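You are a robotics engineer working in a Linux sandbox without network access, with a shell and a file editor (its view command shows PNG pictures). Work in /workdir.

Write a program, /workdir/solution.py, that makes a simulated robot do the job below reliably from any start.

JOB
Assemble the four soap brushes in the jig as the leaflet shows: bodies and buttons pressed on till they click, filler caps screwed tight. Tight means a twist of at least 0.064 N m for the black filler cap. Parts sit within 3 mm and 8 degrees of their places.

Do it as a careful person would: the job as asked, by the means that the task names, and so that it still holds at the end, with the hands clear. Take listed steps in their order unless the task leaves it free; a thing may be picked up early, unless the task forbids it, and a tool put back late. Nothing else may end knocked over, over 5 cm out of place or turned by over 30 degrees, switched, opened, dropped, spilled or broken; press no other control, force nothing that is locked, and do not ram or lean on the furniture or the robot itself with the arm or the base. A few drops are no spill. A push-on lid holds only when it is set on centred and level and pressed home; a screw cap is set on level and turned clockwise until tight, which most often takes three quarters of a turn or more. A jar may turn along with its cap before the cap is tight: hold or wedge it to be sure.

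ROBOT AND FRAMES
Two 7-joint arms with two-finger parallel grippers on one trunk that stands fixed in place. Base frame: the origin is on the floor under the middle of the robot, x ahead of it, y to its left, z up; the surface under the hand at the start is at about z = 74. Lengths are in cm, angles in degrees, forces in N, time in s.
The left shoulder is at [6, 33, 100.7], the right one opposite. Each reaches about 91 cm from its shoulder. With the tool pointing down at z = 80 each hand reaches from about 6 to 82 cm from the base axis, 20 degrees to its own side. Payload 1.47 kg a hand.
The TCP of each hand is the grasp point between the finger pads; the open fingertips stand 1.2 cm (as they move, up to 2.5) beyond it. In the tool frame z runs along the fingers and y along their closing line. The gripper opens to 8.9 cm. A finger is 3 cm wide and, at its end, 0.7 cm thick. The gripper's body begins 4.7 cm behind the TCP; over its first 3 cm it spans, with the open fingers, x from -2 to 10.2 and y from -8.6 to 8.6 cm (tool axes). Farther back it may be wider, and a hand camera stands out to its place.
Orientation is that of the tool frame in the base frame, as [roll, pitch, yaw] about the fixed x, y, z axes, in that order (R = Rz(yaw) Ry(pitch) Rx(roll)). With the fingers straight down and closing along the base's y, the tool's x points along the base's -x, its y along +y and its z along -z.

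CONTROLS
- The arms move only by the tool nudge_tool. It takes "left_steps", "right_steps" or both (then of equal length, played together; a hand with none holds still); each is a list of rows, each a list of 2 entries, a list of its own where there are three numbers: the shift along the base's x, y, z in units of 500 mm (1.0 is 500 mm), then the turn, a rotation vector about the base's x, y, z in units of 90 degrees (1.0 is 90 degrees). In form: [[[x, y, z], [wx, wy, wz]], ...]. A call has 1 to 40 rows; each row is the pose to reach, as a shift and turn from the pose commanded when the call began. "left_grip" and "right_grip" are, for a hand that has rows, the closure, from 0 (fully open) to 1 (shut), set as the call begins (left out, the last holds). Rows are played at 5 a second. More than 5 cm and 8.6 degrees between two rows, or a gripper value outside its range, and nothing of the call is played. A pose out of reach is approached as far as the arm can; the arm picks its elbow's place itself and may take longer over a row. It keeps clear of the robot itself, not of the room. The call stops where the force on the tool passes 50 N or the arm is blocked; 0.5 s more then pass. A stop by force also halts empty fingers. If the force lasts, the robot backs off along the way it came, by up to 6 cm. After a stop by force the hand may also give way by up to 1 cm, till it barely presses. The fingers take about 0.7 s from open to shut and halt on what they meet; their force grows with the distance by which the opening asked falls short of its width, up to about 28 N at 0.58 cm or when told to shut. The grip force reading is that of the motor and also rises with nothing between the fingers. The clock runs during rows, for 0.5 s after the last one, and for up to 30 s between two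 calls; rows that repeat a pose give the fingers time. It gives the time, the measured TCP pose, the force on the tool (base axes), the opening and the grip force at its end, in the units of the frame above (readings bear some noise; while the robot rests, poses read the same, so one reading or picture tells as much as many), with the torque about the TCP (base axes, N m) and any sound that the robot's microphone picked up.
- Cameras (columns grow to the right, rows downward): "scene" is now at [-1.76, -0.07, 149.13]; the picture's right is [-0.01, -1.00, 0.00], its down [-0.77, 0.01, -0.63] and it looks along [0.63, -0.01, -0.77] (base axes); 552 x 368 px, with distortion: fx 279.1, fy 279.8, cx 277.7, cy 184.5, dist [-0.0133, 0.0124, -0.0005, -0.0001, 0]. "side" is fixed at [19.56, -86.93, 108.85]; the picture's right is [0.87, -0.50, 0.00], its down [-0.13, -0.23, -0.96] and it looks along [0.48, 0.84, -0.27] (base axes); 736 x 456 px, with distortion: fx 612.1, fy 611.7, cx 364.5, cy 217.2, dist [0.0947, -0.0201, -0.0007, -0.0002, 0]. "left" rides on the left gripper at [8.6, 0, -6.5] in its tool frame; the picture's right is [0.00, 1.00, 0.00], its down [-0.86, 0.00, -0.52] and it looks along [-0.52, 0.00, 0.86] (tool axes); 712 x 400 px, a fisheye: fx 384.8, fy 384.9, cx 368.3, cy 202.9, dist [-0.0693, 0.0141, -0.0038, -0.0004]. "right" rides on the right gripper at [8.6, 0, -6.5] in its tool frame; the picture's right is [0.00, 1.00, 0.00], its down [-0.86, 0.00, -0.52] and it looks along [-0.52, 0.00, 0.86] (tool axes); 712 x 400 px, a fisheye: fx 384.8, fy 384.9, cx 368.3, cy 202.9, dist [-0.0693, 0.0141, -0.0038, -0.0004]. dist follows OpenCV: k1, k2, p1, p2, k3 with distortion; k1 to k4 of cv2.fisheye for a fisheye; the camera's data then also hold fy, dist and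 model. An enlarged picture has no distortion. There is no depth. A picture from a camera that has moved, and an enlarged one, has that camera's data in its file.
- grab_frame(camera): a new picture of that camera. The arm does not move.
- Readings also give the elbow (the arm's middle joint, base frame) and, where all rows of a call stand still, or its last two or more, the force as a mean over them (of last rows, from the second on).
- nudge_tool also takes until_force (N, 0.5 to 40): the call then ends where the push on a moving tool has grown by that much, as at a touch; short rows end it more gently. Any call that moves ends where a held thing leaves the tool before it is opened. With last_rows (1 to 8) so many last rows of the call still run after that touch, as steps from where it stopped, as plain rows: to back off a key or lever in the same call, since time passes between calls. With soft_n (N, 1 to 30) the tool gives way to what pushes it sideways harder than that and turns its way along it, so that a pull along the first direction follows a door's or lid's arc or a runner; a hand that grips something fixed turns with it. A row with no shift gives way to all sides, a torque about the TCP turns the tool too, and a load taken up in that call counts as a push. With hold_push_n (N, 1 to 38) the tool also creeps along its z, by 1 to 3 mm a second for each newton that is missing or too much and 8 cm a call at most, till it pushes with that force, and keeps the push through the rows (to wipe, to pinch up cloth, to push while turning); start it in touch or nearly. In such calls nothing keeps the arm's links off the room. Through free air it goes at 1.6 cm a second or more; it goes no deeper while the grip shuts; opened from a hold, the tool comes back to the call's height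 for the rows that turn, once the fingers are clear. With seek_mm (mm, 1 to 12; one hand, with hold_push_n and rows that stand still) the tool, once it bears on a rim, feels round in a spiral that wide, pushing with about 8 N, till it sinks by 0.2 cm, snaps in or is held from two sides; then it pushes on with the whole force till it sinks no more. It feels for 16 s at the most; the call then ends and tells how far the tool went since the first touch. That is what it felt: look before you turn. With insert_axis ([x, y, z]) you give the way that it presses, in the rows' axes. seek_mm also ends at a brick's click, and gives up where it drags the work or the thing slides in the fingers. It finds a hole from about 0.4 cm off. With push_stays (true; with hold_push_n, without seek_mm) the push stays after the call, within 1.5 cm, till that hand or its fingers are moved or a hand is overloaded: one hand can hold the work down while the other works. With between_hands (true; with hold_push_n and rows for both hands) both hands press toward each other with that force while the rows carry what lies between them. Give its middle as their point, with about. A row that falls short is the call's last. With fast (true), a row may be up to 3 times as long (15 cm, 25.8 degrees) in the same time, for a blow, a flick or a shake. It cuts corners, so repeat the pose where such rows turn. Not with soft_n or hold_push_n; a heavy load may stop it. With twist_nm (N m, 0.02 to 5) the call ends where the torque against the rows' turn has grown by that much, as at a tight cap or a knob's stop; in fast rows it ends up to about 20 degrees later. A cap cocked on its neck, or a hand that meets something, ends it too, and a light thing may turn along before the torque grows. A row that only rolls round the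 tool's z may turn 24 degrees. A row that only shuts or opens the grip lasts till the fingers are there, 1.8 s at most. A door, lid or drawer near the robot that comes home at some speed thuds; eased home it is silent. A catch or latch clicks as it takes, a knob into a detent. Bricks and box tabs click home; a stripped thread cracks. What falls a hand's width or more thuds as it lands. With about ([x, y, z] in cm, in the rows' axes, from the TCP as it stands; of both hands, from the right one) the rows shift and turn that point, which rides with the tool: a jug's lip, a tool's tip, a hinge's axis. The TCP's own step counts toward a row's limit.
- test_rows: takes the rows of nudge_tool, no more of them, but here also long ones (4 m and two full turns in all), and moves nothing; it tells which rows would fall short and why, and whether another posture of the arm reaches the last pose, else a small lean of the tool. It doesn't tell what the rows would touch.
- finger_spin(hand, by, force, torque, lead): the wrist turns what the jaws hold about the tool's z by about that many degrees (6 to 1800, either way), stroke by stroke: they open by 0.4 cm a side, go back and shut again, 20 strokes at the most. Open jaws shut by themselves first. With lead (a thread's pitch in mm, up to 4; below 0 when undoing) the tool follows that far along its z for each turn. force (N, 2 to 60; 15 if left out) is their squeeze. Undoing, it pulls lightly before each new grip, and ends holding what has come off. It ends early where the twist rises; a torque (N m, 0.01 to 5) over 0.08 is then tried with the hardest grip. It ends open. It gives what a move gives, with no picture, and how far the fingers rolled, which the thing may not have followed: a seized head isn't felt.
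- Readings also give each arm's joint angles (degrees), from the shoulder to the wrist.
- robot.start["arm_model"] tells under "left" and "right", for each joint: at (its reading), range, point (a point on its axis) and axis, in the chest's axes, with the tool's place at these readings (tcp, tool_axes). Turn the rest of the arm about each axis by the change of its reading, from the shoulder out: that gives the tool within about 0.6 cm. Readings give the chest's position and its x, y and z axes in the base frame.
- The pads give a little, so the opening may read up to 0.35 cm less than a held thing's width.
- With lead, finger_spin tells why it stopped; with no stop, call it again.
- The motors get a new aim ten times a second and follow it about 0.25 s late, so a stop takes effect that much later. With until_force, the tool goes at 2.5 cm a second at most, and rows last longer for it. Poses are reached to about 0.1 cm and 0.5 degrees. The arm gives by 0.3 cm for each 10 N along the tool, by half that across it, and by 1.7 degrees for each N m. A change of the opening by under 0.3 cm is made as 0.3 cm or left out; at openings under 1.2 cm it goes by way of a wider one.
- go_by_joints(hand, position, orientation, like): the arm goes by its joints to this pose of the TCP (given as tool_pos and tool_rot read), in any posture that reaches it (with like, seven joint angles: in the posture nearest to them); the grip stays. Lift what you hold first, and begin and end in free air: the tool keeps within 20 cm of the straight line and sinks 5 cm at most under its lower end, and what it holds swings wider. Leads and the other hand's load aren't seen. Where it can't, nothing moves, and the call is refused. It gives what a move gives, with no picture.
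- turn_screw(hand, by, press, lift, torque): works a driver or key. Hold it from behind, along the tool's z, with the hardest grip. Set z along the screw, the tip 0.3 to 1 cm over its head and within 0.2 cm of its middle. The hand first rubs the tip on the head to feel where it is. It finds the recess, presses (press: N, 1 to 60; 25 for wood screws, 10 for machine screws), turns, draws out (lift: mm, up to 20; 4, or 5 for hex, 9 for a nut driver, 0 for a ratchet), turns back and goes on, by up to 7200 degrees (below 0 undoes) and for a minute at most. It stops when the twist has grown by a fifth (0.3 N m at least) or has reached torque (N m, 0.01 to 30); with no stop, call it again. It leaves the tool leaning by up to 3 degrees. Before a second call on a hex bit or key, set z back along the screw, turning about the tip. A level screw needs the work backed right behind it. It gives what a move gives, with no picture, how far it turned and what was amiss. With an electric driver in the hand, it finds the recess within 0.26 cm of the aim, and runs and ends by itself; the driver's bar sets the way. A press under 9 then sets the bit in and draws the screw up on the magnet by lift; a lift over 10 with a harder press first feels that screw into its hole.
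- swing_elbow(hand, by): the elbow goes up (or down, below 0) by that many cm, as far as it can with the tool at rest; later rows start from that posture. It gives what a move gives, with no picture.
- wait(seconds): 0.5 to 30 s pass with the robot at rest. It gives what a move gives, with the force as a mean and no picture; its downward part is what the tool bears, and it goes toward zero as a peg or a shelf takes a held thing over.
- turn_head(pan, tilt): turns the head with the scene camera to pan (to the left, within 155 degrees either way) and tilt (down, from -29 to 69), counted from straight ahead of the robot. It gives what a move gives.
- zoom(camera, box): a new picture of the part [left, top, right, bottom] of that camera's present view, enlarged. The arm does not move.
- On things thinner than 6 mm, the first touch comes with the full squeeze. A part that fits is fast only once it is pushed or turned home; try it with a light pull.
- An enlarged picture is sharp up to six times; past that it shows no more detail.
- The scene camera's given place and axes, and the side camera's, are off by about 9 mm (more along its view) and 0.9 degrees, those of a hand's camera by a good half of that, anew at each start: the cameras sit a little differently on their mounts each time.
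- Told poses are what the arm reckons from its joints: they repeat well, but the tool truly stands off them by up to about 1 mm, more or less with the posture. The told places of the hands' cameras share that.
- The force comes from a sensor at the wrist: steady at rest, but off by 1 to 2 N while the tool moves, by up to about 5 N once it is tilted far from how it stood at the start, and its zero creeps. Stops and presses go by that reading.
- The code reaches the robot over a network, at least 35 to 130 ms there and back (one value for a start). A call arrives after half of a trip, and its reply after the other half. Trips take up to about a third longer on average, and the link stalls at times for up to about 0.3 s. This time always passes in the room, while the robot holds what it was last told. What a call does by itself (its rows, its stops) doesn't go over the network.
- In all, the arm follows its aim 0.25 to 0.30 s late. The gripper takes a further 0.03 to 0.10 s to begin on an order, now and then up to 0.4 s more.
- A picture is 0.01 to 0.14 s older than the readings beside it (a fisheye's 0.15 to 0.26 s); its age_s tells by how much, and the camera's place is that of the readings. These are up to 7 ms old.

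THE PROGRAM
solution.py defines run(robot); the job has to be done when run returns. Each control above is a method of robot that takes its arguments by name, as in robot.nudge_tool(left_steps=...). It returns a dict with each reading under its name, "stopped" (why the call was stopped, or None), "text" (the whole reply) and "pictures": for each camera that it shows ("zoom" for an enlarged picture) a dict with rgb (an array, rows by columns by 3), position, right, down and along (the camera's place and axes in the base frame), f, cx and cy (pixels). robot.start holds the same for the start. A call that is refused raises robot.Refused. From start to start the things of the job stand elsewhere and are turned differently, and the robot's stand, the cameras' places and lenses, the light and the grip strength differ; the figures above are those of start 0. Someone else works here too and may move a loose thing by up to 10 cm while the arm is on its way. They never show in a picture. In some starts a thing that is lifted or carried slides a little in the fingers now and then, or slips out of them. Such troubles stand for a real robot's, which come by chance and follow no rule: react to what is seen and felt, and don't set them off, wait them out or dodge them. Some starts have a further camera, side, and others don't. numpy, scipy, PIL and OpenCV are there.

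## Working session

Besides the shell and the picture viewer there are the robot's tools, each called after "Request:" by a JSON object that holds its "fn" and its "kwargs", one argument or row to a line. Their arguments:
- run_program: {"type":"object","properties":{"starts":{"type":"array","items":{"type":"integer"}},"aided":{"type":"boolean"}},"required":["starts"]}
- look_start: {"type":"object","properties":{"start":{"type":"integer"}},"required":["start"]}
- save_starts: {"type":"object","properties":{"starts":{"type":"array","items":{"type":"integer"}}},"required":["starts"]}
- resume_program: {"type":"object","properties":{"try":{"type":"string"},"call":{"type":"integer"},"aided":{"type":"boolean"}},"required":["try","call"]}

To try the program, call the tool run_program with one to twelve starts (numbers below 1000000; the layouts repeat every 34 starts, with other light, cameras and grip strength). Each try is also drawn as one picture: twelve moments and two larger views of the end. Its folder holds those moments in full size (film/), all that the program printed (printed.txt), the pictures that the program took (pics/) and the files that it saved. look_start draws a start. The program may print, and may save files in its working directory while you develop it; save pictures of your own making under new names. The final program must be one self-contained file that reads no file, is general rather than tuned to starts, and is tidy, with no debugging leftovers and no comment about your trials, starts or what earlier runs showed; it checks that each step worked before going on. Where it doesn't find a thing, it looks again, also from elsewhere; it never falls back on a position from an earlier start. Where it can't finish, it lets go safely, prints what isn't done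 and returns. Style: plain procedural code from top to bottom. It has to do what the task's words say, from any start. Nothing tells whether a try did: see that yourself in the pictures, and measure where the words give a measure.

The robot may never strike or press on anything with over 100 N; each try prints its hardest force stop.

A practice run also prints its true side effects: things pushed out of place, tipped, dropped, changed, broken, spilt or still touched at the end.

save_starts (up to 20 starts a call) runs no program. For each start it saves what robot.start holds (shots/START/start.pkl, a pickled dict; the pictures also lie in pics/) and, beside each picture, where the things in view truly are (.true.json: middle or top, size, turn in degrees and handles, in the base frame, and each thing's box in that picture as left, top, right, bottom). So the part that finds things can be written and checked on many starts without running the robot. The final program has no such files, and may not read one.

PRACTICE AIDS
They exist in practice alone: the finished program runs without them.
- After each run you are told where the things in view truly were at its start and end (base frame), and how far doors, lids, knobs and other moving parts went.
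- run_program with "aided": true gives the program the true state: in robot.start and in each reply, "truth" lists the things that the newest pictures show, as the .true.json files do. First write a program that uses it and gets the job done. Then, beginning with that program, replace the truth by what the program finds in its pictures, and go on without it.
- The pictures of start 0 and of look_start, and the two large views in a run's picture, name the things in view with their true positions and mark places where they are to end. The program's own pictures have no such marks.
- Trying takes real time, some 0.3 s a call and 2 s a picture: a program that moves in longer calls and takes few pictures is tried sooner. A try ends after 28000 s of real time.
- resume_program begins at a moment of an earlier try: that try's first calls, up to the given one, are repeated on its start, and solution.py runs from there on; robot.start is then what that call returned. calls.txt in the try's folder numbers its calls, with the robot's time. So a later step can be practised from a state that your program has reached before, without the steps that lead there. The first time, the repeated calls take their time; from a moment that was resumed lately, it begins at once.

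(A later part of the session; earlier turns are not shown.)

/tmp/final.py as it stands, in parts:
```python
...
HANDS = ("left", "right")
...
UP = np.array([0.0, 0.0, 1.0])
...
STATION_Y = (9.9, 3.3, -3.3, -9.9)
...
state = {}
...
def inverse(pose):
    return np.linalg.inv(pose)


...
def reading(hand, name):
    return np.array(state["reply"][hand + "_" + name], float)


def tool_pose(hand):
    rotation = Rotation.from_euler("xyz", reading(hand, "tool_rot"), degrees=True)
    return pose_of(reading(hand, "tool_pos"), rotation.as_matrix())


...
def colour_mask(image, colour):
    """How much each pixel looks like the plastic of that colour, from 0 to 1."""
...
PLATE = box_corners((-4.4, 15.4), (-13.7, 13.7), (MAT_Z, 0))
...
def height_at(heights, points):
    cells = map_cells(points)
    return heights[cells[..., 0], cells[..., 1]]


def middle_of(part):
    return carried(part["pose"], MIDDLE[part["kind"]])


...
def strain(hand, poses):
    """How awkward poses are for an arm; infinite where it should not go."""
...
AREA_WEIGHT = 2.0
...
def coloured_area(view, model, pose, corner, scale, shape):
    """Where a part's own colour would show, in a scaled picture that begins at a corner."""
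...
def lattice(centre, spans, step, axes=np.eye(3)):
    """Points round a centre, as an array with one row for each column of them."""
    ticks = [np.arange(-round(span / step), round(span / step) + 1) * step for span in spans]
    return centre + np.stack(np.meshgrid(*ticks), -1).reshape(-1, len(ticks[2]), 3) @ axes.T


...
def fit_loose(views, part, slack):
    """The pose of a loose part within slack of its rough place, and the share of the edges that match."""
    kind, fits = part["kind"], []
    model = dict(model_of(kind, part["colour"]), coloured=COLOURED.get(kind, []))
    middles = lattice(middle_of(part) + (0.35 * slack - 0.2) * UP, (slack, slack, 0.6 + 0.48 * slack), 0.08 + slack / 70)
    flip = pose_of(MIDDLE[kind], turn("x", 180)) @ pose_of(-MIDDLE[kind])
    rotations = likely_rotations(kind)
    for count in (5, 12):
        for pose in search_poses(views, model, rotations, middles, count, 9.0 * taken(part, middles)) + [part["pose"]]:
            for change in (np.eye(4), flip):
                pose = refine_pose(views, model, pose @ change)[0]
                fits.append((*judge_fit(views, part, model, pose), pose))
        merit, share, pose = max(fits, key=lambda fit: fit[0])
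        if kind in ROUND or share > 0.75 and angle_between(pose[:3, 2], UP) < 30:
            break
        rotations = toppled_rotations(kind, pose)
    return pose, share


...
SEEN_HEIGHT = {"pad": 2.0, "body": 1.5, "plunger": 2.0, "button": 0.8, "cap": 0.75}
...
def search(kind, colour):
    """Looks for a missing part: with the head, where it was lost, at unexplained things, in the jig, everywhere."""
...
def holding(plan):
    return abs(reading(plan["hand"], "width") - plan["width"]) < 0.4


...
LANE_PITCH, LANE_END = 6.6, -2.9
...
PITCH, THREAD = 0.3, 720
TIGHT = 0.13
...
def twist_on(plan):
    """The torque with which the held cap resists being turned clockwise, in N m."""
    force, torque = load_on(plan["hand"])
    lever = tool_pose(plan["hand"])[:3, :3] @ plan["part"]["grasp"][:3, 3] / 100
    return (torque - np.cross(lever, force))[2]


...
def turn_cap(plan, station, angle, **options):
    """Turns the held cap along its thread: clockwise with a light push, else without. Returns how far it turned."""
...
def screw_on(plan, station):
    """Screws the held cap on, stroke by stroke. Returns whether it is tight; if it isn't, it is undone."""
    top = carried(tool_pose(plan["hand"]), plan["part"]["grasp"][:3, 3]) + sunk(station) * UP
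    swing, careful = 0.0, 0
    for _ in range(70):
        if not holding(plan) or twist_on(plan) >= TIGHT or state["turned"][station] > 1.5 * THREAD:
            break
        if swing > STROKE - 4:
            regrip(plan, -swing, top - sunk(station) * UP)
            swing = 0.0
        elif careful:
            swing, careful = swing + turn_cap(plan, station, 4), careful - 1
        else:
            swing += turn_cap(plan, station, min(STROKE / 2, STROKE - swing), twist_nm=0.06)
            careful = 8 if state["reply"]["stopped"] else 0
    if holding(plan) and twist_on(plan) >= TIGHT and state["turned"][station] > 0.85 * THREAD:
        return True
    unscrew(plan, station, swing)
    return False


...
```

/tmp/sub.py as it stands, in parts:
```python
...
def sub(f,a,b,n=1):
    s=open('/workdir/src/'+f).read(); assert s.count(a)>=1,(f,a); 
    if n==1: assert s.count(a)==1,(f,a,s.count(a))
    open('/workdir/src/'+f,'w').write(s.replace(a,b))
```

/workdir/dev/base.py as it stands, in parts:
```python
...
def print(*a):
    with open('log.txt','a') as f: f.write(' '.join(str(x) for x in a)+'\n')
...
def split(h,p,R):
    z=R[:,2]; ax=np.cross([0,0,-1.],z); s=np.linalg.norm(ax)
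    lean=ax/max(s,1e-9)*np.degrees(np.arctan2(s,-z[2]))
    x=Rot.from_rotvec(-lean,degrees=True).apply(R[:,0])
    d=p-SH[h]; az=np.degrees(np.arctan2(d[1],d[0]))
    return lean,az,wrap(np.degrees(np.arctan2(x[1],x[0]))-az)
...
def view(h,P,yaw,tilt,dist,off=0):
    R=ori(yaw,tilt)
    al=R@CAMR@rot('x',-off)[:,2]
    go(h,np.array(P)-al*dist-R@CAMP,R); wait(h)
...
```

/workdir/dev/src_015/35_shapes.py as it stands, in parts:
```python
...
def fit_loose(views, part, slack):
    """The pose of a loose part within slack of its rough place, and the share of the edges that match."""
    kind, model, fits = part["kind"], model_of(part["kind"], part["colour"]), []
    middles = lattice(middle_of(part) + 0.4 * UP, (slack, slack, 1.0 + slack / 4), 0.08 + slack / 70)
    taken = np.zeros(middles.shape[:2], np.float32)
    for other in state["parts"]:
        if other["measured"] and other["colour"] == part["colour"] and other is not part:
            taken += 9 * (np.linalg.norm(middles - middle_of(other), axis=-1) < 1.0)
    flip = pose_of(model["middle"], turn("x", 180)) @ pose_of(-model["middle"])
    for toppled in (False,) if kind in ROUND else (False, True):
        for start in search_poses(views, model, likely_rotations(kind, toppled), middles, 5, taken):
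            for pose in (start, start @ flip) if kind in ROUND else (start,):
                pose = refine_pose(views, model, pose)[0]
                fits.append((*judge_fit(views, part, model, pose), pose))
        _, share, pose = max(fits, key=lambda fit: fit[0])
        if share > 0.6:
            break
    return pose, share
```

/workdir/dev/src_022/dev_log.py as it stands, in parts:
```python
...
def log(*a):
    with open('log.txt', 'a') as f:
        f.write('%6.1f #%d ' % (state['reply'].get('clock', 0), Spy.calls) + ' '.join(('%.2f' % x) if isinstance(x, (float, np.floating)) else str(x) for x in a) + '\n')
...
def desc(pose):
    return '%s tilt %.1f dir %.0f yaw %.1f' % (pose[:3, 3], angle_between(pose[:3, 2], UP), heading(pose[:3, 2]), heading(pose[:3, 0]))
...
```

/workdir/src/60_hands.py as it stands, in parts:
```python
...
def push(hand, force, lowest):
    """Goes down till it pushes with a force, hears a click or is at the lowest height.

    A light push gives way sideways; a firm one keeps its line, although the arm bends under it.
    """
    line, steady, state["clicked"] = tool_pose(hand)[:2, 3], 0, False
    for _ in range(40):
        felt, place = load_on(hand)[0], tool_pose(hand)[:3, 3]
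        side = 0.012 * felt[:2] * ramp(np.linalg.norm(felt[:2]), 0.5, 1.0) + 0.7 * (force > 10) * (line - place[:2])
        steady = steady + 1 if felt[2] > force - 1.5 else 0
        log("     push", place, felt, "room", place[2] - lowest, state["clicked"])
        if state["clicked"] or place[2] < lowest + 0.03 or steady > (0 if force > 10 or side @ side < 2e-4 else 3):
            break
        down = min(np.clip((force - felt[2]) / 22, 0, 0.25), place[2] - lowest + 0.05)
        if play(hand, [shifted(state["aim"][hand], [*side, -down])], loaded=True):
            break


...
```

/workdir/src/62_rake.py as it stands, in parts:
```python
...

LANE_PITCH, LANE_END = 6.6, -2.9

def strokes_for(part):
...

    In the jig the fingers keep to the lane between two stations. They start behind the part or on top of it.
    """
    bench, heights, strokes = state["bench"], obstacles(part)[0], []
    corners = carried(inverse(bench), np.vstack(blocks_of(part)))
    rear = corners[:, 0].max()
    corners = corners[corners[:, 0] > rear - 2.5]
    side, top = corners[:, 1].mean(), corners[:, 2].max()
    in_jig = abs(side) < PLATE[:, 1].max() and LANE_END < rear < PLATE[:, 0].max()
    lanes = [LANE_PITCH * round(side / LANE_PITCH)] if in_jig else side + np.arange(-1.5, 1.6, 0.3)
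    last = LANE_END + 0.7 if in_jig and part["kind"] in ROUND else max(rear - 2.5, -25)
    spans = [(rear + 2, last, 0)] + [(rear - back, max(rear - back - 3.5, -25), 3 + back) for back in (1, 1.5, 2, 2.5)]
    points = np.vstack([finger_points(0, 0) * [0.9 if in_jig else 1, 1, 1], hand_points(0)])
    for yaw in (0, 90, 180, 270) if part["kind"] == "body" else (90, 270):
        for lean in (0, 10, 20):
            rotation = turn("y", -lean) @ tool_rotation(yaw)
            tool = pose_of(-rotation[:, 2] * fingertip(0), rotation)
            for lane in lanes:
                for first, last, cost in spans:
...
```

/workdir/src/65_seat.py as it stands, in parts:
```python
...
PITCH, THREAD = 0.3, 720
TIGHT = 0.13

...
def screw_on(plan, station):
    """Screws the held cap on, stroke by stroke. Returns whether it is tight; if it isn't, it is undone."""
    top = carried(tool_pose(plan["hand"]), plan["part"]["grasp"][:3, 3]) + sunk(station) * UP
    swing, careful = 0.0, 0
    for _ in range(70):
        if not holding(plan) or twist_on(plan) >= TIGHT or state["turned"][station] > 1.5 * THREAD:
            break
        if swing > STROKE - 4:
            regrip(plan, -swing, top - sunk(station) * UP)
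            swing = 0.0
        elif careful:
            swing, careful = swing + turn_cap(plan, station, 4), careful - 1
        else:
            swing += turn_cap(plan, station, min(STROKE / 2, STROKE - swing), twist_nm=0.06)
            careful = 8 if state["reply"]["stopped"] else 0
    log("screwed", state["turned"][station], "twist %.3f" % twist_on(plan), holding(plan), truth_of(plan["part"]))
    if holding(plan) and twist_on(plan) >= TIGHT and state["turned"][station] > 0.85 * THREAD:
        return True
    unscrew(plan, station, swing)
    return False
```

```bash
cd /workdir; awk '{split($2,a,"#"); if (a[2]>=1277 && a[2]<=1356) print}' runs/022_start37/log.txt | grep -vE "mount|dump|stage" | cut -c8-150 | head -75; echo; python - <<'P'
import glob,re,numpy as np
# max force in cap set_on pushes over all normal runs, and the outcome
rows=[]
for d in sorted(glob.glob('runs/0(17|2[0-2])_*'.replace('(17|2[0-2])','[12][0-9]'))):
    try: L=open(d+'/log.txt').read().split('\n')
    except: continue
    if '023_' in d: continue
    cur=[];
    for i,l in enumerate(L):
        if ' above ' in l: cur=[]
        if ' push ' in l:
            m=re.findall(r'\[([^\]]*)\]',l); cur.append((float(m[1].split()[2]),float(re.search(r'room (\S+)',l).group(1))))
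        if 'peck cap' in l:
            h=float(re.search(r'height (\S+)',l).group(1))
            sc=next((x for x in L[i+1:i+200] if 'screwed' in x or 'peck cap' in x),'')
            rows.append((max(c[0] for c in cur),h,d[5:],sc[7:45]))
rows.sort(reverse=True); print(len(rows))
for r in rows[:25]: print(r)
print(np.percentile([r[1] for r in rows if 'screwed' in r[3]],[0,5,25,50,75,95,100]))
P
```

```text
#1277 in hand [74.41 21.55 83.27] tilt 0.2 dir 126 yaw 44.5 moved [ 0.01 -0.   -0.05] share 0.82 | err [15.7  25.05  8.87] true tilt 27 yaw 99.
#1277 support [66.29 24.3  78.29] tilt 0.0 dir -94 yaw 0.0 moved [ 0.24 -0.1  -0.  ] share 0.88 | err [0.04 0.   0.09] true tilt 0 yaw 1.0
#1279   above | cap [58.7, -3.5, 75.1] tilt 27 yaw 99.0
#1279      push [77.89 24.69 84.34] [-0. -0.  0.] room 1.40 False
#1280      push [77.89 24.69 84.12] [-0.2  0.1  0. ] room 1.18 False
#1281      push [77.94 24.75 84.15] [-6.49  4.4  19.01] room 1.21 False
#1282      push [77.8  24.74 83.92] [-0.1  0.1  0.1] room 0.98 False
#1283      push [77.81 24.72 83.72] [-0.8  0.3  1.3] room 0.78 False
#1284      push [77.82 24.72 83.72] [-0.2  0.3  1.6] room 0.78 False
#1285      push [77.79 24.71 83.72] [-1.4  0.4  4.4] room 0.78 False
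#1286      push [77.81 24.7  83.72] [-0.6  0.3  4.7] room 0.78 False
#1286 peck cap (0, 0) height 0.48 gave way [-0.05  0.02] 4.50
#1287      turn 47.97 [ 0.05 -0.33  0.46] [-1.94 -3.61  4.69] twist 0.051
#1288      turn 96.17 [-0.01 -0.24  0.45] [-4.81 -3.16  5.5 ] twist 0.081
#1293      turn 144.06 [ 0.13 -0.1   0.37] [-3.68 -1.73  1.39] twist 0.040
#1294      turn 192.05 [ 0.14 -0.03  0.37] [-3.52 -1.05  3.3 ] twist 0.084
#1299      turn 239.93 [ 0.21 -0.08  0.3 ] [-0.08 -2.47  2.11] twist 0.039
#1300      turn 288.33 [ 0.16 -0.12  0.33] [-2.55 -3.74  3.3 ] twist 0.079
#1305      turn 336.33 [ 0.14 -0.06  0.29] [-1.28 -2.1   2.9 ] twist 0.039
#1306      turn 384.15 [ 0.19 -0.03  0.27] [-2.33 -2.51  3.  ] twist 0.071
#1311      turn 432.23 [ 0.22 -0.06  0.21] [ 0.17 -1.97  2.61] twist 0.051
#1312      turn 480.33 [ 0.19 -0.15  0.21] [-3.44 -3.43  3.8 ] twist 0.086
#1317      turn 528.52 [ 0.22 -0.01  0.12] [-0.24 -2.51  1.9 ] twist 0.038
#1318      turn 576.34 [ 0.26 -0.05  0.1 ] [-3.55 -2.62  3.9 ] twist 0.065
#1323      turn 624.21 [ 0.22 -0.05 -0.03] [-0.43 -2.26  1.19] twist 0.028
#1324      turn 672.50 [ 0.2  -0.12 -0.02] [-2.33 -3.22  3.79] twist 0.082
#1329      turn 720.39 [ 0.21 -0.06 -0.08] [-0.95 -2.24  1.6 ] twist 0.048
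#1330      turn 768.29 [ 0.24 -0.07 -0.07] [-1.59 -2.5   2.9 ] twist 0.076
#1335      turn 816.28 [ 0.23 -0.03 -0.09] [-0.41 -2.25  2.2 ] twist 0.039
#1336      turn 864.17 [ 0.22 -0.13 -0.1 ] [-2.9  -2.91  3.7 ] twist 0.070
#1341      turn 911.85 [ 0.24 -0.06 -0.12] [-0.41 -2.48  2.  ] twist 0.048
#1342      turn 960.15 [ 0.14 -0.12 -0.14] [-2.41 -3.6   2.3 ] twist 0.069
#1347      turn 1008.15 [ 0.22 -0.03 -0.11] [-0.61 -2.17  2.  ] twist 0.030
#1348      turn 1056.15 [ 0.21 -0.08 -0.08] [-1.44 -3.51  2.7 ] twist 0.053
#1353      turn 1104.04 [ 0.24 -0.05 -0.11] [-0.64 -2.12  2.  ] twist 0.040
#1353 screwed 1104.04 twist 0.040 True | cap [58.7, -3.4, 75.1] tilt 27 yaw 100.0
#1354      turn 1056.05 [ 0.2  -0.06 -0.12] [0.  0.6 3.1] twist 0.003

175
(19.01, 0.48, '022_start37', '#1353 screwed 1104.04 twist 0.040 True')
(5.3, 0.64, '022_start46', '#1385 screwed 721.14 twist 0.141 True ')
(5.3, 0.61, '020_start18', '#1928 screwed 717.69 twist 0.190 True ')
(5.3, 0.56, '015_start4', '#744 screwed 715.09 height 0.04 twist ')
(5.2, 0.6, '022_start51', '#948 screwed 722.50 twist 0.150 True |')
(5.2, 0.57, '020_start14', '#1249 screwed 723.12 twist 0.220 True ')
(5.2, 0.55, '015_start4', '#679 screwed 712.60 height 0.26 twist ')
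(5.2, 0.52, '020_start13', '#1240 screwed 726.20 twist 0.160 True ')
(5.1, 0.69, '015_start1', '#766 screwed 718.37 height 0.45 twist ')
(5.1, 0.61, '015_start4', '#809 screwed 714.91 height 0.42 twist ')
(5.1, 0.58, '017_start18', '#962 screwed 722.30 twist 0.230 True |')
(5.1, 0.51, '015_start17', '#902 screwed 718.10 height 0.20 twist ')
(5.1, 0.5, '020_start8', '#2532 screwed 721.20 twist 0.180 True ')
(5.0, 0.6, '020_start14', '#1181 screwed 723.00 twist 0.300 True ')
(5.0, 0.57, '020_start8', '#2603 screwed 724.80 twist 0.272 True ')
(5.0, 0.5, '015_start17', '#967 screwed 711.00 height -0.09 twist')
(4.9, 0.59, '015_start21', '#909 screwed 709.42 height 0.30 twist ')
(4.9, 0.58, '017_start21', '#895 screwed 723.80 twist 0.189 True |')
(4.9, 0.55, '021_start17', '#767 screwed 720.80 twist 0.219 True |')
(4.81, 1.3, '022_start37', '#1464 peck cap (-0.16, 0) height 1.36 ')
(4.8, 0.55, '015_start20', '#1024 screwed 715.70 height 0.37 twist')
(4.8, 0.51, '020_start10', '#972 screwed 721.10 twist 0.190 True |')
(4.8, 0.49, '017_start3', '#934 screwed 722.48 twist 0.190 True |')
(4.7, 0.62, '020_start14', '#1091 screwed 723.27 twist 0.189 True ')
(4.7, 0.56, '017_start21', '#826 screwed 721.83 twist 0.286 True |')
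[-0.34  0.45  0.52  0.56  0.59  0.66  0.71]
```

```bash
cd /workdir; python - <<'P'
import glob,re,numpy as np,collections
rows=collections.defaultdict(list); tw=[]
for d in sorted(glob.glob('runs/017_*')+glob.glob('runs/02[0-2]_*')):
    L=open(d+'/log.txt').read().split('\n'); cur=[]; t=[]
    for i,l in enumerate(L):
        if ' above ' in l: cur=[]; t=[]
        if ' push ' in l:
            m=re.findall(r'\[([^\]]*)\]',l); cur.append(float(m[1].split()[2]))
        m=re.search(r'peck (\w+).*height (\S+).* (\S+)$',l)
        if m and cur:
            rows[m.group(1)].append((round(max(cur)-float(m.group(3)),1),float(m.group(2)),d[5:],l.split()[1])); cur=[]
        m=re.search(r' turn (\S+) .*twist (\S+)',l)
        if m and 0<float(m.group(1))<660: t.append(float(m.group(2)))
        if 'screwed' in l and t: tw.append((max(t),d[5:])); t=[]
for k,v in rows.items():
    v.sort(reverse=True); print(k,len(v),v[:6])
tw.sort(reverse=True); print(len(tw),tw[:12])
P
```

```text
Traceback (most recent call last):
  File "<stdin>", line 11, in <module>
ValueError: could not convert string to float: ']'
```

```bash
cd /workdir; python - <<'P'
import glob,re,numpy as np,collections
rows=collections.defaultdict(list); tw=[]
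for d in sorted(glob.glob('runs/017_*')+glob.glob('runs/02[0-2]_*')):
    L=open(d+'/log.txt').read().split('\n'); cur=[]; t=[]
    for i,l in enumerate(L):
        if ' above ' in l: cur=[]; t=[]
        if ' push ' in l:
            m=re.findall(r'\[([^\]]*)\]',l); cur.append(float(m[1].split()[2]))
        m=re.search(r'peck (\w+).*height (\S+).*\] ?([\d.]*)$',l)
        if m and cur:
            rows[m.group(1)].append((round(max(cur)-float(m.group(3) or 4.5),1),float(m.group(2)),d[5:],l.split()[1])); cur=[]
        m=re.search(r' turn (\S+) .*twist (\S+)',l)
        if m and 0<float(m.group(1))<660: t.append(float(m.group(2)))
        if 'screwed' in l and t: tw.append((max(t),d[5:])); t=[]
for k,v in rows.items():
    v.sort(reverse=True); print(k,len(v),v[:6])
tw.sort(reverse=True); print(len(tw),tw[:12])
P
```

```text
pad 191 [(1.6, -0.13, '022_start51', '#243'), (1.4, -0.05, '021_start21', '#287'), (0.8, -0.18, '022_start36', '#278'), (0.7, 0.02, '021_start15', '#147'), (0.7, -0.09, '020_start10', '#178'), (0.5, 0.31, '022_start46', '#183')]
body 1025 [(2.5, 0.41, '020_start18', '#1020'), (1.2, 0.48, '020_start19', '#2604'), (1.2, 0.11, '021_start17', '#599'), (1.1, 0.02, '017_start21', '#298'), (1.1, 0.0, '017_start2', '#345'), (1.0, 0.46, '020_start6', '#368')]
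plunger 132 [(0.8, 1.28, '020_start22', '#2740'), (0.7, 2.26, '017_start18', '#558'), (0.5, 1.24, '017_start9', '#547'), (0.5, 1.12, '022_start43', '#598'), (0.4, 2.0, '017_start18', '#575'), (0.4, 1.25, '020_start8', '#2163')]
button 112 [(1.0, 0.11, '022_start39', '#1070'), (0.9, 0.13, '020_start22', '#2858'), (0.9, 0.01, '020_start10', '#715'), (0.8, -0.01, '017_start8', '#820'), (0.7, 0.08, '017_start8', '#891'), (0.7, 0.01, '017_start8', '#846')]
cap 124 [(14.5, 0.48, '022_start37', '#1286'), (0.8, 0.64, '022_start46', '#1337'), (0.8, 0.61, '020_start18', '#1880'), (0.7, 0.6, '022_start51', '#901'), (0.7, 0.57, '020_start14', '#1201'), (0.7, 0.52, '020_start13', '#1192')]
103 [(0.159, '022_start37'), (0.123, '022_start41'), (0.112, '022_start39'), (0.098, '021_start5'), (0.089, '017_start9'), (0.088, '022_start43'), (0.088, '017_start0'), (0.086, '022_start37'), (0.085, '017_start20'), (0.076, '020_start10'), (0.072, '022_start37'), (0.068, '022_start45')]
```

```bash
cd /workdir; for d in 022_start41 022_start39 021_start5 017_start9; do echo $d; grep -E " turn |screwed" runs/$d/log.txt | awk '/screwed/{print "=> "$4,$6; next}{printf "%d:%s ", $4, substr($NF,3,3)}' | cut -c1-330; done
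```

```text
022_start41
48:022 96:020 144:012 192:005 240:005 288:013 336:.00 384:015 432:016 480:017 528:007 576:025 624:006 672:018 706:.08 710:092 714:120 718:129 722:261 => 722.10 0.261
47:030 95:020 143:050 192:030 240:.01 287:.01 335:030 383:030 431:030 479:040 527:020 575:020 623:020 671:010 701:.04 705:070 709:100 713:120 717:120 721:270 => 721.04 0.270
48:102 96:053 126:052 130:041 134:082 138:072 142:122 146:102 150:102 154:113 158:103 191:051 239:103 287:042 336:103 383:042 430:072 434:114 438:093 442:112 446:123 450:102 454:092 458:083 462:081 479:062 510:073 514:103 518:093 522:104 526:103 530:113 534:082 538:103 542:112 576:039 624:062 672:021 704:002 707:152 => 707.71 0.
47:061 95:030 143:050 192:031 239:060 288:031 335:030 384:021 432:040 479:030 528:039 576:011 609:020 613:060 617:030 621:050 625:050 629:060 633:050 637:050 641:041 672:041 704:010 708:100 712:140 => 712.57 0.140
022_start39
47:030 95:028 143:007 191:019 239:.00 287:022 336:.01 383:007 431:030 479:035 528:001 575:011 623:009 671:009 704:.05 708:122 712:111 716:130 720:130 724:322 => 724.29 0.322
47:072 95:092 143:092 191:072 239:102 287:112 335:061 383:062 431:042 479:071 527:062 575:081 623:051 671:051 711:.05 714:152 => 714.94 0.152
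47:041 95:041 143:020 191:041 239:040 287:049 335:030 383:050 431:040 479:040 527:030 575:050 623:010 671:030 703:000 707:100 711:140 => 711.56 0.140
021_start5
47:060 96:079 143:070 192:098 240:039 287:088 335:050 384:039 432:050 480:059 528:050 576:078 624:041 672:088 713:.08 717:139 => 717.49 0.139
017_start9
47:032 68:.04 72:050 76:060 80:061 84:071 88:071 92:081 96:.01 100:.00 148:040 188:069 236:050 284:089 332:060 380:089 428:020 476:059 524:040 572:040 618:020 622:060 626:070 630:050 634:080 638:070 642:080 646:080 650:080 668:090 705:.01 708:121 712:140 => 712.51 0.140
47:028 95:017 143:023 191:026 239:011 287:027 335:022 383:039 431:020 479:020 527:.00 575:018 623:024 671:039 702:.03 706:086 710:093 714:123 718:122 721:230 => 721.87 0.230
47:011 95:001 143:.00 191:.02 239:000 287:010 335:.00 384:019 432:011 480:019 527:.01 575:010 624:020 671:019 703:.05 707:080 711:110 715:140 => 715.70 0.140
48:.01 96:.00 143:010 191:007 239:010 287:019 336:009 384:019 431:.00 479:.01 527:.02 575:.02 624:009 671:010 703:.06 707:100 711:110 715:120 719:110 722:260 => 722.71 0.260
```

```bash
cd /workdir; for d in runs/02[0-2]_* runs/017_*; do f=$(grep " shut " $d/log.txt | awk '{print $5}' | sort -n | awk '{a[NR]=$1}END{print a[int(NR/2)]}'); m=$(grep "screwed" $d/log.txt | awk '{print $6}' | sort -n | tail -1); echo -n "$f/$m "; done; echo
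cat > /tmp/ed.py <<'P'
exec(open('/workdir/dev/sub.py').read())
sub('62_rake', '''and LANE_END < rear < PLATE[:, 0].max()''', '''and PLATE[:, 0].min() < rear < PLATE[:, 0].max()''')
sub('62_rake', '''last = LANE_END + 0.7 if in_jig and''', '''last = min(LANE_END, rear - 1.2) if in_jig and''')
sub('62_rake', '''LANE_PITCH, LANE_END = 6.6, -2.9''', '''LANE_PITCH, LANE_END = 6.6, -2.2''')
sub('60_hands', '''    """Goes down till it pushes with a force, hears a click or is at the lowest height.
''', '''    """Goes down till it pushes with a force, hears a click, meets a knock or is at the lowest height.
''')
sub('60_hands', '''        if state["clicked"] or place[2] < lowest + 0.03 or steady > (0 if force > 10 or side @ side < 2e-4 else 3):
''', '''        patience = 0 if force > 10 or felt[2] > force + 6 or side @ side < 2e-4 else 3
        if state["clicked"] or place[2] < lowest + 0.03 or steady > patience:
''')
sub('65_seat', '''TIGHT = 0.13''', '''TIGHT = 0.15''')
sub('65_seat', '''    """Screws the held cap on, stroke by stroke. Returns whether it is tight; if it isn't, it is undone."""
''', '''    """Screws the held cap on, stroke by stroke. Returns whether it is tight; if it isn't, it is undone.

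    The twist that it takes to run the cap down its thread doesn't count toward its tightness.
    """
''')
sub('65_seat', '''    swing, careful = 0.0, 0
    for _ in range(70):
        if not holding(plan) or twist_on(plan) >= TIGHT or state["turned"][station] > 1.5 * THREAD:
            break
''', '''    swing, careful, twists = 0.0, 0, []
    for _ in range(110):
        twists.append(twist_on(plan))
        running = np.clip(np.median(twists), 0, 0.1) * (state["turned"][station] < THREAD + 30)
        tight = holding(plan) and twists[-1] >= TIGHT + running
        if tight or not holding(plan) or state["turned"][station] > 1.5 * THREAD:
            break
''')
sub('65_seat', '''turn_cap(plan, station, 4), careful - 1''', '''turn_cap(plan, station, 2.5), careful - 1''')
sub('65_seat', '''            careful = 8 if state["reply"]["stopped"] else 0
''', '''            careful = (12 if state["turned"][station] > 0.85 * THREAD else 2) if state["reply"]["stopped"] else 0
''')
sub('65_seat', '''    if holding(plan) and twist_on(plan) >= TIGHT and state["turned"][station] > 0.85 * THREAD:''', '''    if tight and state["turned"][station] > 0.85 * THREAD:''')
P
cat dev/sub.py
```

```text
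27.9/0.205 27.7/0.190 27.7/0.160 27.8/0.300 27.8/0.196 27.9/0.190 27.8/0.249 27.8/0.278 27.9/0.219 27.9/0.179 27.8/0.260 27.8/0.272 27.9/ 27.8/ 27.9/ 27.8/ 28.1/0.219 28.0/ 27.8/ 27.9/ 27.8/0.130 27.8/0.139 27.9/ 27.8/ 27.9/0.269 27.9/0.279 27.9/0.159 27.7/0.260 27.9/0.322 27.9/0.270 27.9/0.269 27.9/0.298 27.9/0.312 27.9/0.258 27.8/0.210 27.8/0.279 27.9/0.309 27.9/0.181 27.9/0.200 / 27.9/0.311 27.9/0.280 27.9/0.246 27.8/0.286 27.9/0.211 27.8/0.310 27.9/0.283 27.9/0.260 
import re
def sub(f,a,b,n=1):
    s=open('/workdir/src/'+f).read(); assert s.count(a)>=1,(f,a); 
    if n==1: assert s.count(a)==1,(f,a,s.count(a))
    open('/workdir/src/'+f,'w').write(s.replace(a,b))
```

```bash
cd /workdir; cat > /tmp/ed.py <<'P'
exec(open('/workdir/dev/sub.py').read())
sub('62_rake.py', '''and LANE_END < rear < PLATE[:, 0].max()''', '''and PLATE[:, 0].min() < rear < PLATE[:, 0].max()''')
sub('62_rake.py', '''last = LANE_END + 0.7 if in_jig and''', '''last = min(LANE_END, rear - 1.2) if in_jig and''')
sub('62_rake.py', '''LANE_PITCH, LANE_END = 6.6, -2.9''', '''LANE_PITCH, LANE_END = 6.6, -2.2''')
sub('60_hands.py', '''    """Goes down till it pushes with a force, hears a click or is at the lowest height.
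''', '''    """Goes down till it pushes with a force, hears a click, meets a knock or is at the lowest height.
''')
sub('60_hands.py', '''        if state["clicked"] or place[2] < lowest + 0.03 or steady > (0 if force > 10 or side @ side < 2e-4 else 3):
''', '''        patience = 0 if force > 10 or felt[2] > force + 6 or side @ side < 2e-4 else 3
        if state["clicked"] or place[2] < lowest + 0.03 or steady > patience:
''')
sub('65_seat.py', '''TIGHT = 0.13''', '''TIGHT = 0.15''')
sub('65_seat.py', '''    """Screws the held cap on, stroke by stroke. Returns whether it is tight; if it isn't, it is undone."""
''', '''    """Screws the held cap on, stroke by stroke. Returns whether it is tight; if it isn't, it is undone.

    The twist that it takes to run the cap down its thread doesn't count toward its tightness.
    """
''')
sub('65_seat.py', '''    swing, careful = 0.0, 0
    for _ in range(70):
        if not holding(plan) or twist_on(plan) >= TIGHT or state["turned"][station] > 1.5 * THREAD:
            break
''', '''    swing, careful, twists = 0.0, 0, []
    for _ in range(120):
        turned, twists = state["turned"][station], twists + [twist_on(plan)]
        running = np.clip(np.median(twists[:20]), 0, 0.1) if turned < THREAD + 30 else 0
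        tight = holding(plan) and twists[-1] >= TIGHT + running
        if tight or not holding(plan) or turned > 1.5 * THREAD:
            break
''')
sub('65_seat.py', '''        elif careful:
            swing, careful = swing + turn_cap(plan, station, 4), careful - 1''', '''        elif careful or abs(turned - THREAD) < 27:
            swing, careful = swing + turn_cap(plan, station, 2.5), max(careful - 1, 0)''')
sub('65_seat.py', '''            careful = 8 if state["reply"]["stopped"] else 0
''', '''            careful = 9 if state["reply"]["stopped"] else 0
''')
sub('65_seat.py', '''    if holding(plan) and twist_on(plan) >= TIGHT and state["turned"][station] > 0.85 * THREAD:''', '''    if tight and state["turned"][station] > 0.85 * THREAD:''')
sub('35_shapes.py', '''        merit, share, pose = max(fits, key=lambda fit: fit[0])
        log("   stage", count, merit, share, desc(pose))''', '''        _, share, pose = max(fits, key=lambda fit: fit[0])
        log("   stage", count, _, share, desc(pose))''')
P
python /tmp/ed.py; dev/final.sh /tmp/final.py; awk 'length>120{print NR": "$0}' /tmp/final.py
```

```text
unused top: []
1948 lines; long: [(775, 124), (876, 122), (879, 122), (916, 121), (1005, 122), (1095, 125), (1424, 125), (1606, 121), (1929, 124)]
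775:             template[..., 2] = AREA_WEIGHT * cell ** 2 * coloured_area(view, model, pose, corner, scale, template.shape[:2])
876:     """In square cm at a place: the part's coloured area, how much of it shows the colour, and how much close round it."""
879:     mask = colour_mask(cv2.resize(view["image"], None, fx=scale, fy=scale, interpolation=cv2.INTER_AREA), model["colour"])
916:     middles = lattice(middle_of(part) + (0.35 * slack - 0.2) * UP, (slack, slack, 0.6 + 0.48 * slack), 0.08 + slack / 70)
1005:     state.update(robot=robot, reply=robot.start, clicked=False, busy=None, parts=[], lost=[], leads=[], labels=[], jig={},
1095:             place = eye + (place - eye) * (height_at(state["ground"], place) + SEEN_HEIGHT[kind] - eye[2]) / (place - eye)[2]
1424:     return np.array([reading(hand, "contact_force"), reading(hand, "ft_torque")]) - state["zero"] @ tool_pose(hand)[:3, :3].T
1606:                         strokes += [(cost + strain(hand, poses).max(), hand, state["jig"][hand] @ inverse(bench) @ poses)
1929:     """How far the nearest part for a station lies from the jig. Near parts go first, as they are in the way of far ones."""
```

```bash
cd /workdir; cat > /tmp/ed.py <<'P'
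exec(open('/workdir/dev/sub.py').read())
sub('35_shapes.py', '''            template[..., 2] = AREA_WEIGHT * cell ** 2 * coloured_area(view, model, pose, corner, scale, template.shape[:2])
''', '''            area = coloured_area(view, model, pose, corner, scale, template.shape[:2])
            template[..., 2] = AREA_WEIGHT * cell ** 2 * area
''')
sub('35_shapes.py', '''    """In square cm at a place: the part's coloured area, how much of it shows the colour, and how much close round it."""''',
 '''    """In square cm at a place: the part's coloured area, and how much shows the colour in it and close round it."""''')
sub('35_shapes.py', '''    mask = colour_mask(cv2.resize(view["image"], None, fx=scale, fy=scale, interpolation=cv2.INTER_AREA), model["colour"])
''', '''    small = cv2.resize(view["image"], None, fx=scale, fy=scale, interpolation=cv2.INTER_AREA)
    mask = colour_mask(small, model["colour"])
''')
sub('35_shapes.py', '''    middles = lattice(middle_of(part) + (0.35 * slack - 0.2) * UP, (slack, slack, 0.6 + 0.48 * slack), 0.08 + slack / 70)
''', '''    centre = middle_of(part) + (0.35 * slack - 0.2) * UP
    middles = lattice(centre, (slack, slack, 0.6 + 0.48 * slack), 0.08 + slack / 70)
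''')
sub('40_bench.py', '''    state.update(robot=robot, reply=robot.start, clicked=False, busy=None, parts=[], lost=[], leads=[], labels=[], jig={},
                 turned=[0.0] * len(STATION_Y), mount_error''', '''    state.update(robot=robot, reply=robot.start, clicked=False, busy=None, parts=[], lost=[], leads=[], labels=[],
                 jig={}, turned=[0.0] * len(STATION_Y), mount_error''')
sub('45_stock.py', '''            place = eye + (place - eye) * (height_at(state["ground"], place) + SEEN_HEIGHT[kind] - eye[2]) / (place - eye)[2]
''', '''            height = height_at(state["ground"], place) + SEEN_HEIGHT[kind]
            place = eye + (place - eye) * (height - eye[2]) / (place - eye)[2]
''')
sub('60_hands.py', '''    return np.array([reading(hand, "contact_force"), reading(hand, "ft_torque")]) - state["zero"] @ tool_pose(hand)[:3, :3].T
''', '''    felt = np.array([reading(hand, "contact_force"), reading(hand, "ft_torque")])
    return felt - state["zero"] @ tool_pose(hand)[:3, :3].T
''')
sub('62_rake.py', '''                        strokes += [(cost + strain(hand, poses).max(), hand, state["jig"][hand] @ inverse(bench) @ poses)
                                    for hand in HANDS]''', '''                        strokes += [(cost + strain(hand, poses).max(), hand,
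                                     state["jig"][hand] @ inverse(bench) @ poses) for hand in HANDS]''')
sub('70_run.py', '''    """How far the nearest part for a station lies from the jig. Near parts go first, as they are in the way of far ones."""''',
 '''    """How far the nearest part for a station lies from the jig. Near parts go first, being in the way of far ones."""''')
P
python /tmp/ed.py; dev/final.sh /tmp/final.py; dev/build.sh; grep -n "Spy.truth\|truth" src/dev_log.py | head; tail -1 solution.py
```

```text
unused top: []
1953 lines; long: []
17:    kw['truth'] = Spy.truth
23:def nearest_truth(kind, point):
24:    T = [t for t in Spy.truth or [] if t['name'].split()[-1] == kind]
27:    c = carried(pose, TRUE_MID[part['kind']]); t = nearest_truth(part['kind'], c)
29:def truth_of(part):
30:    c = carried(part['pose'] if part.get('placed', True) or 'grasp' not in part else tool_pose(state['busy']) @ part['grasp'], TRUE_MID[part['kind']]); t = nearest_truth(part['kind'], c)
33:    calls = 0; truth = None; pics = 0
34:    def __init__(self, robot): self.robot = robot; self.start = robot.start; self.Refused = robot.Refused; Spy.truth = robot.start.get('truth')
38:            Spy.truth = r.get('truth', Spy.truth)
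RESUME = None; STOP_AT = ''; DUMP_ALL = 0
```

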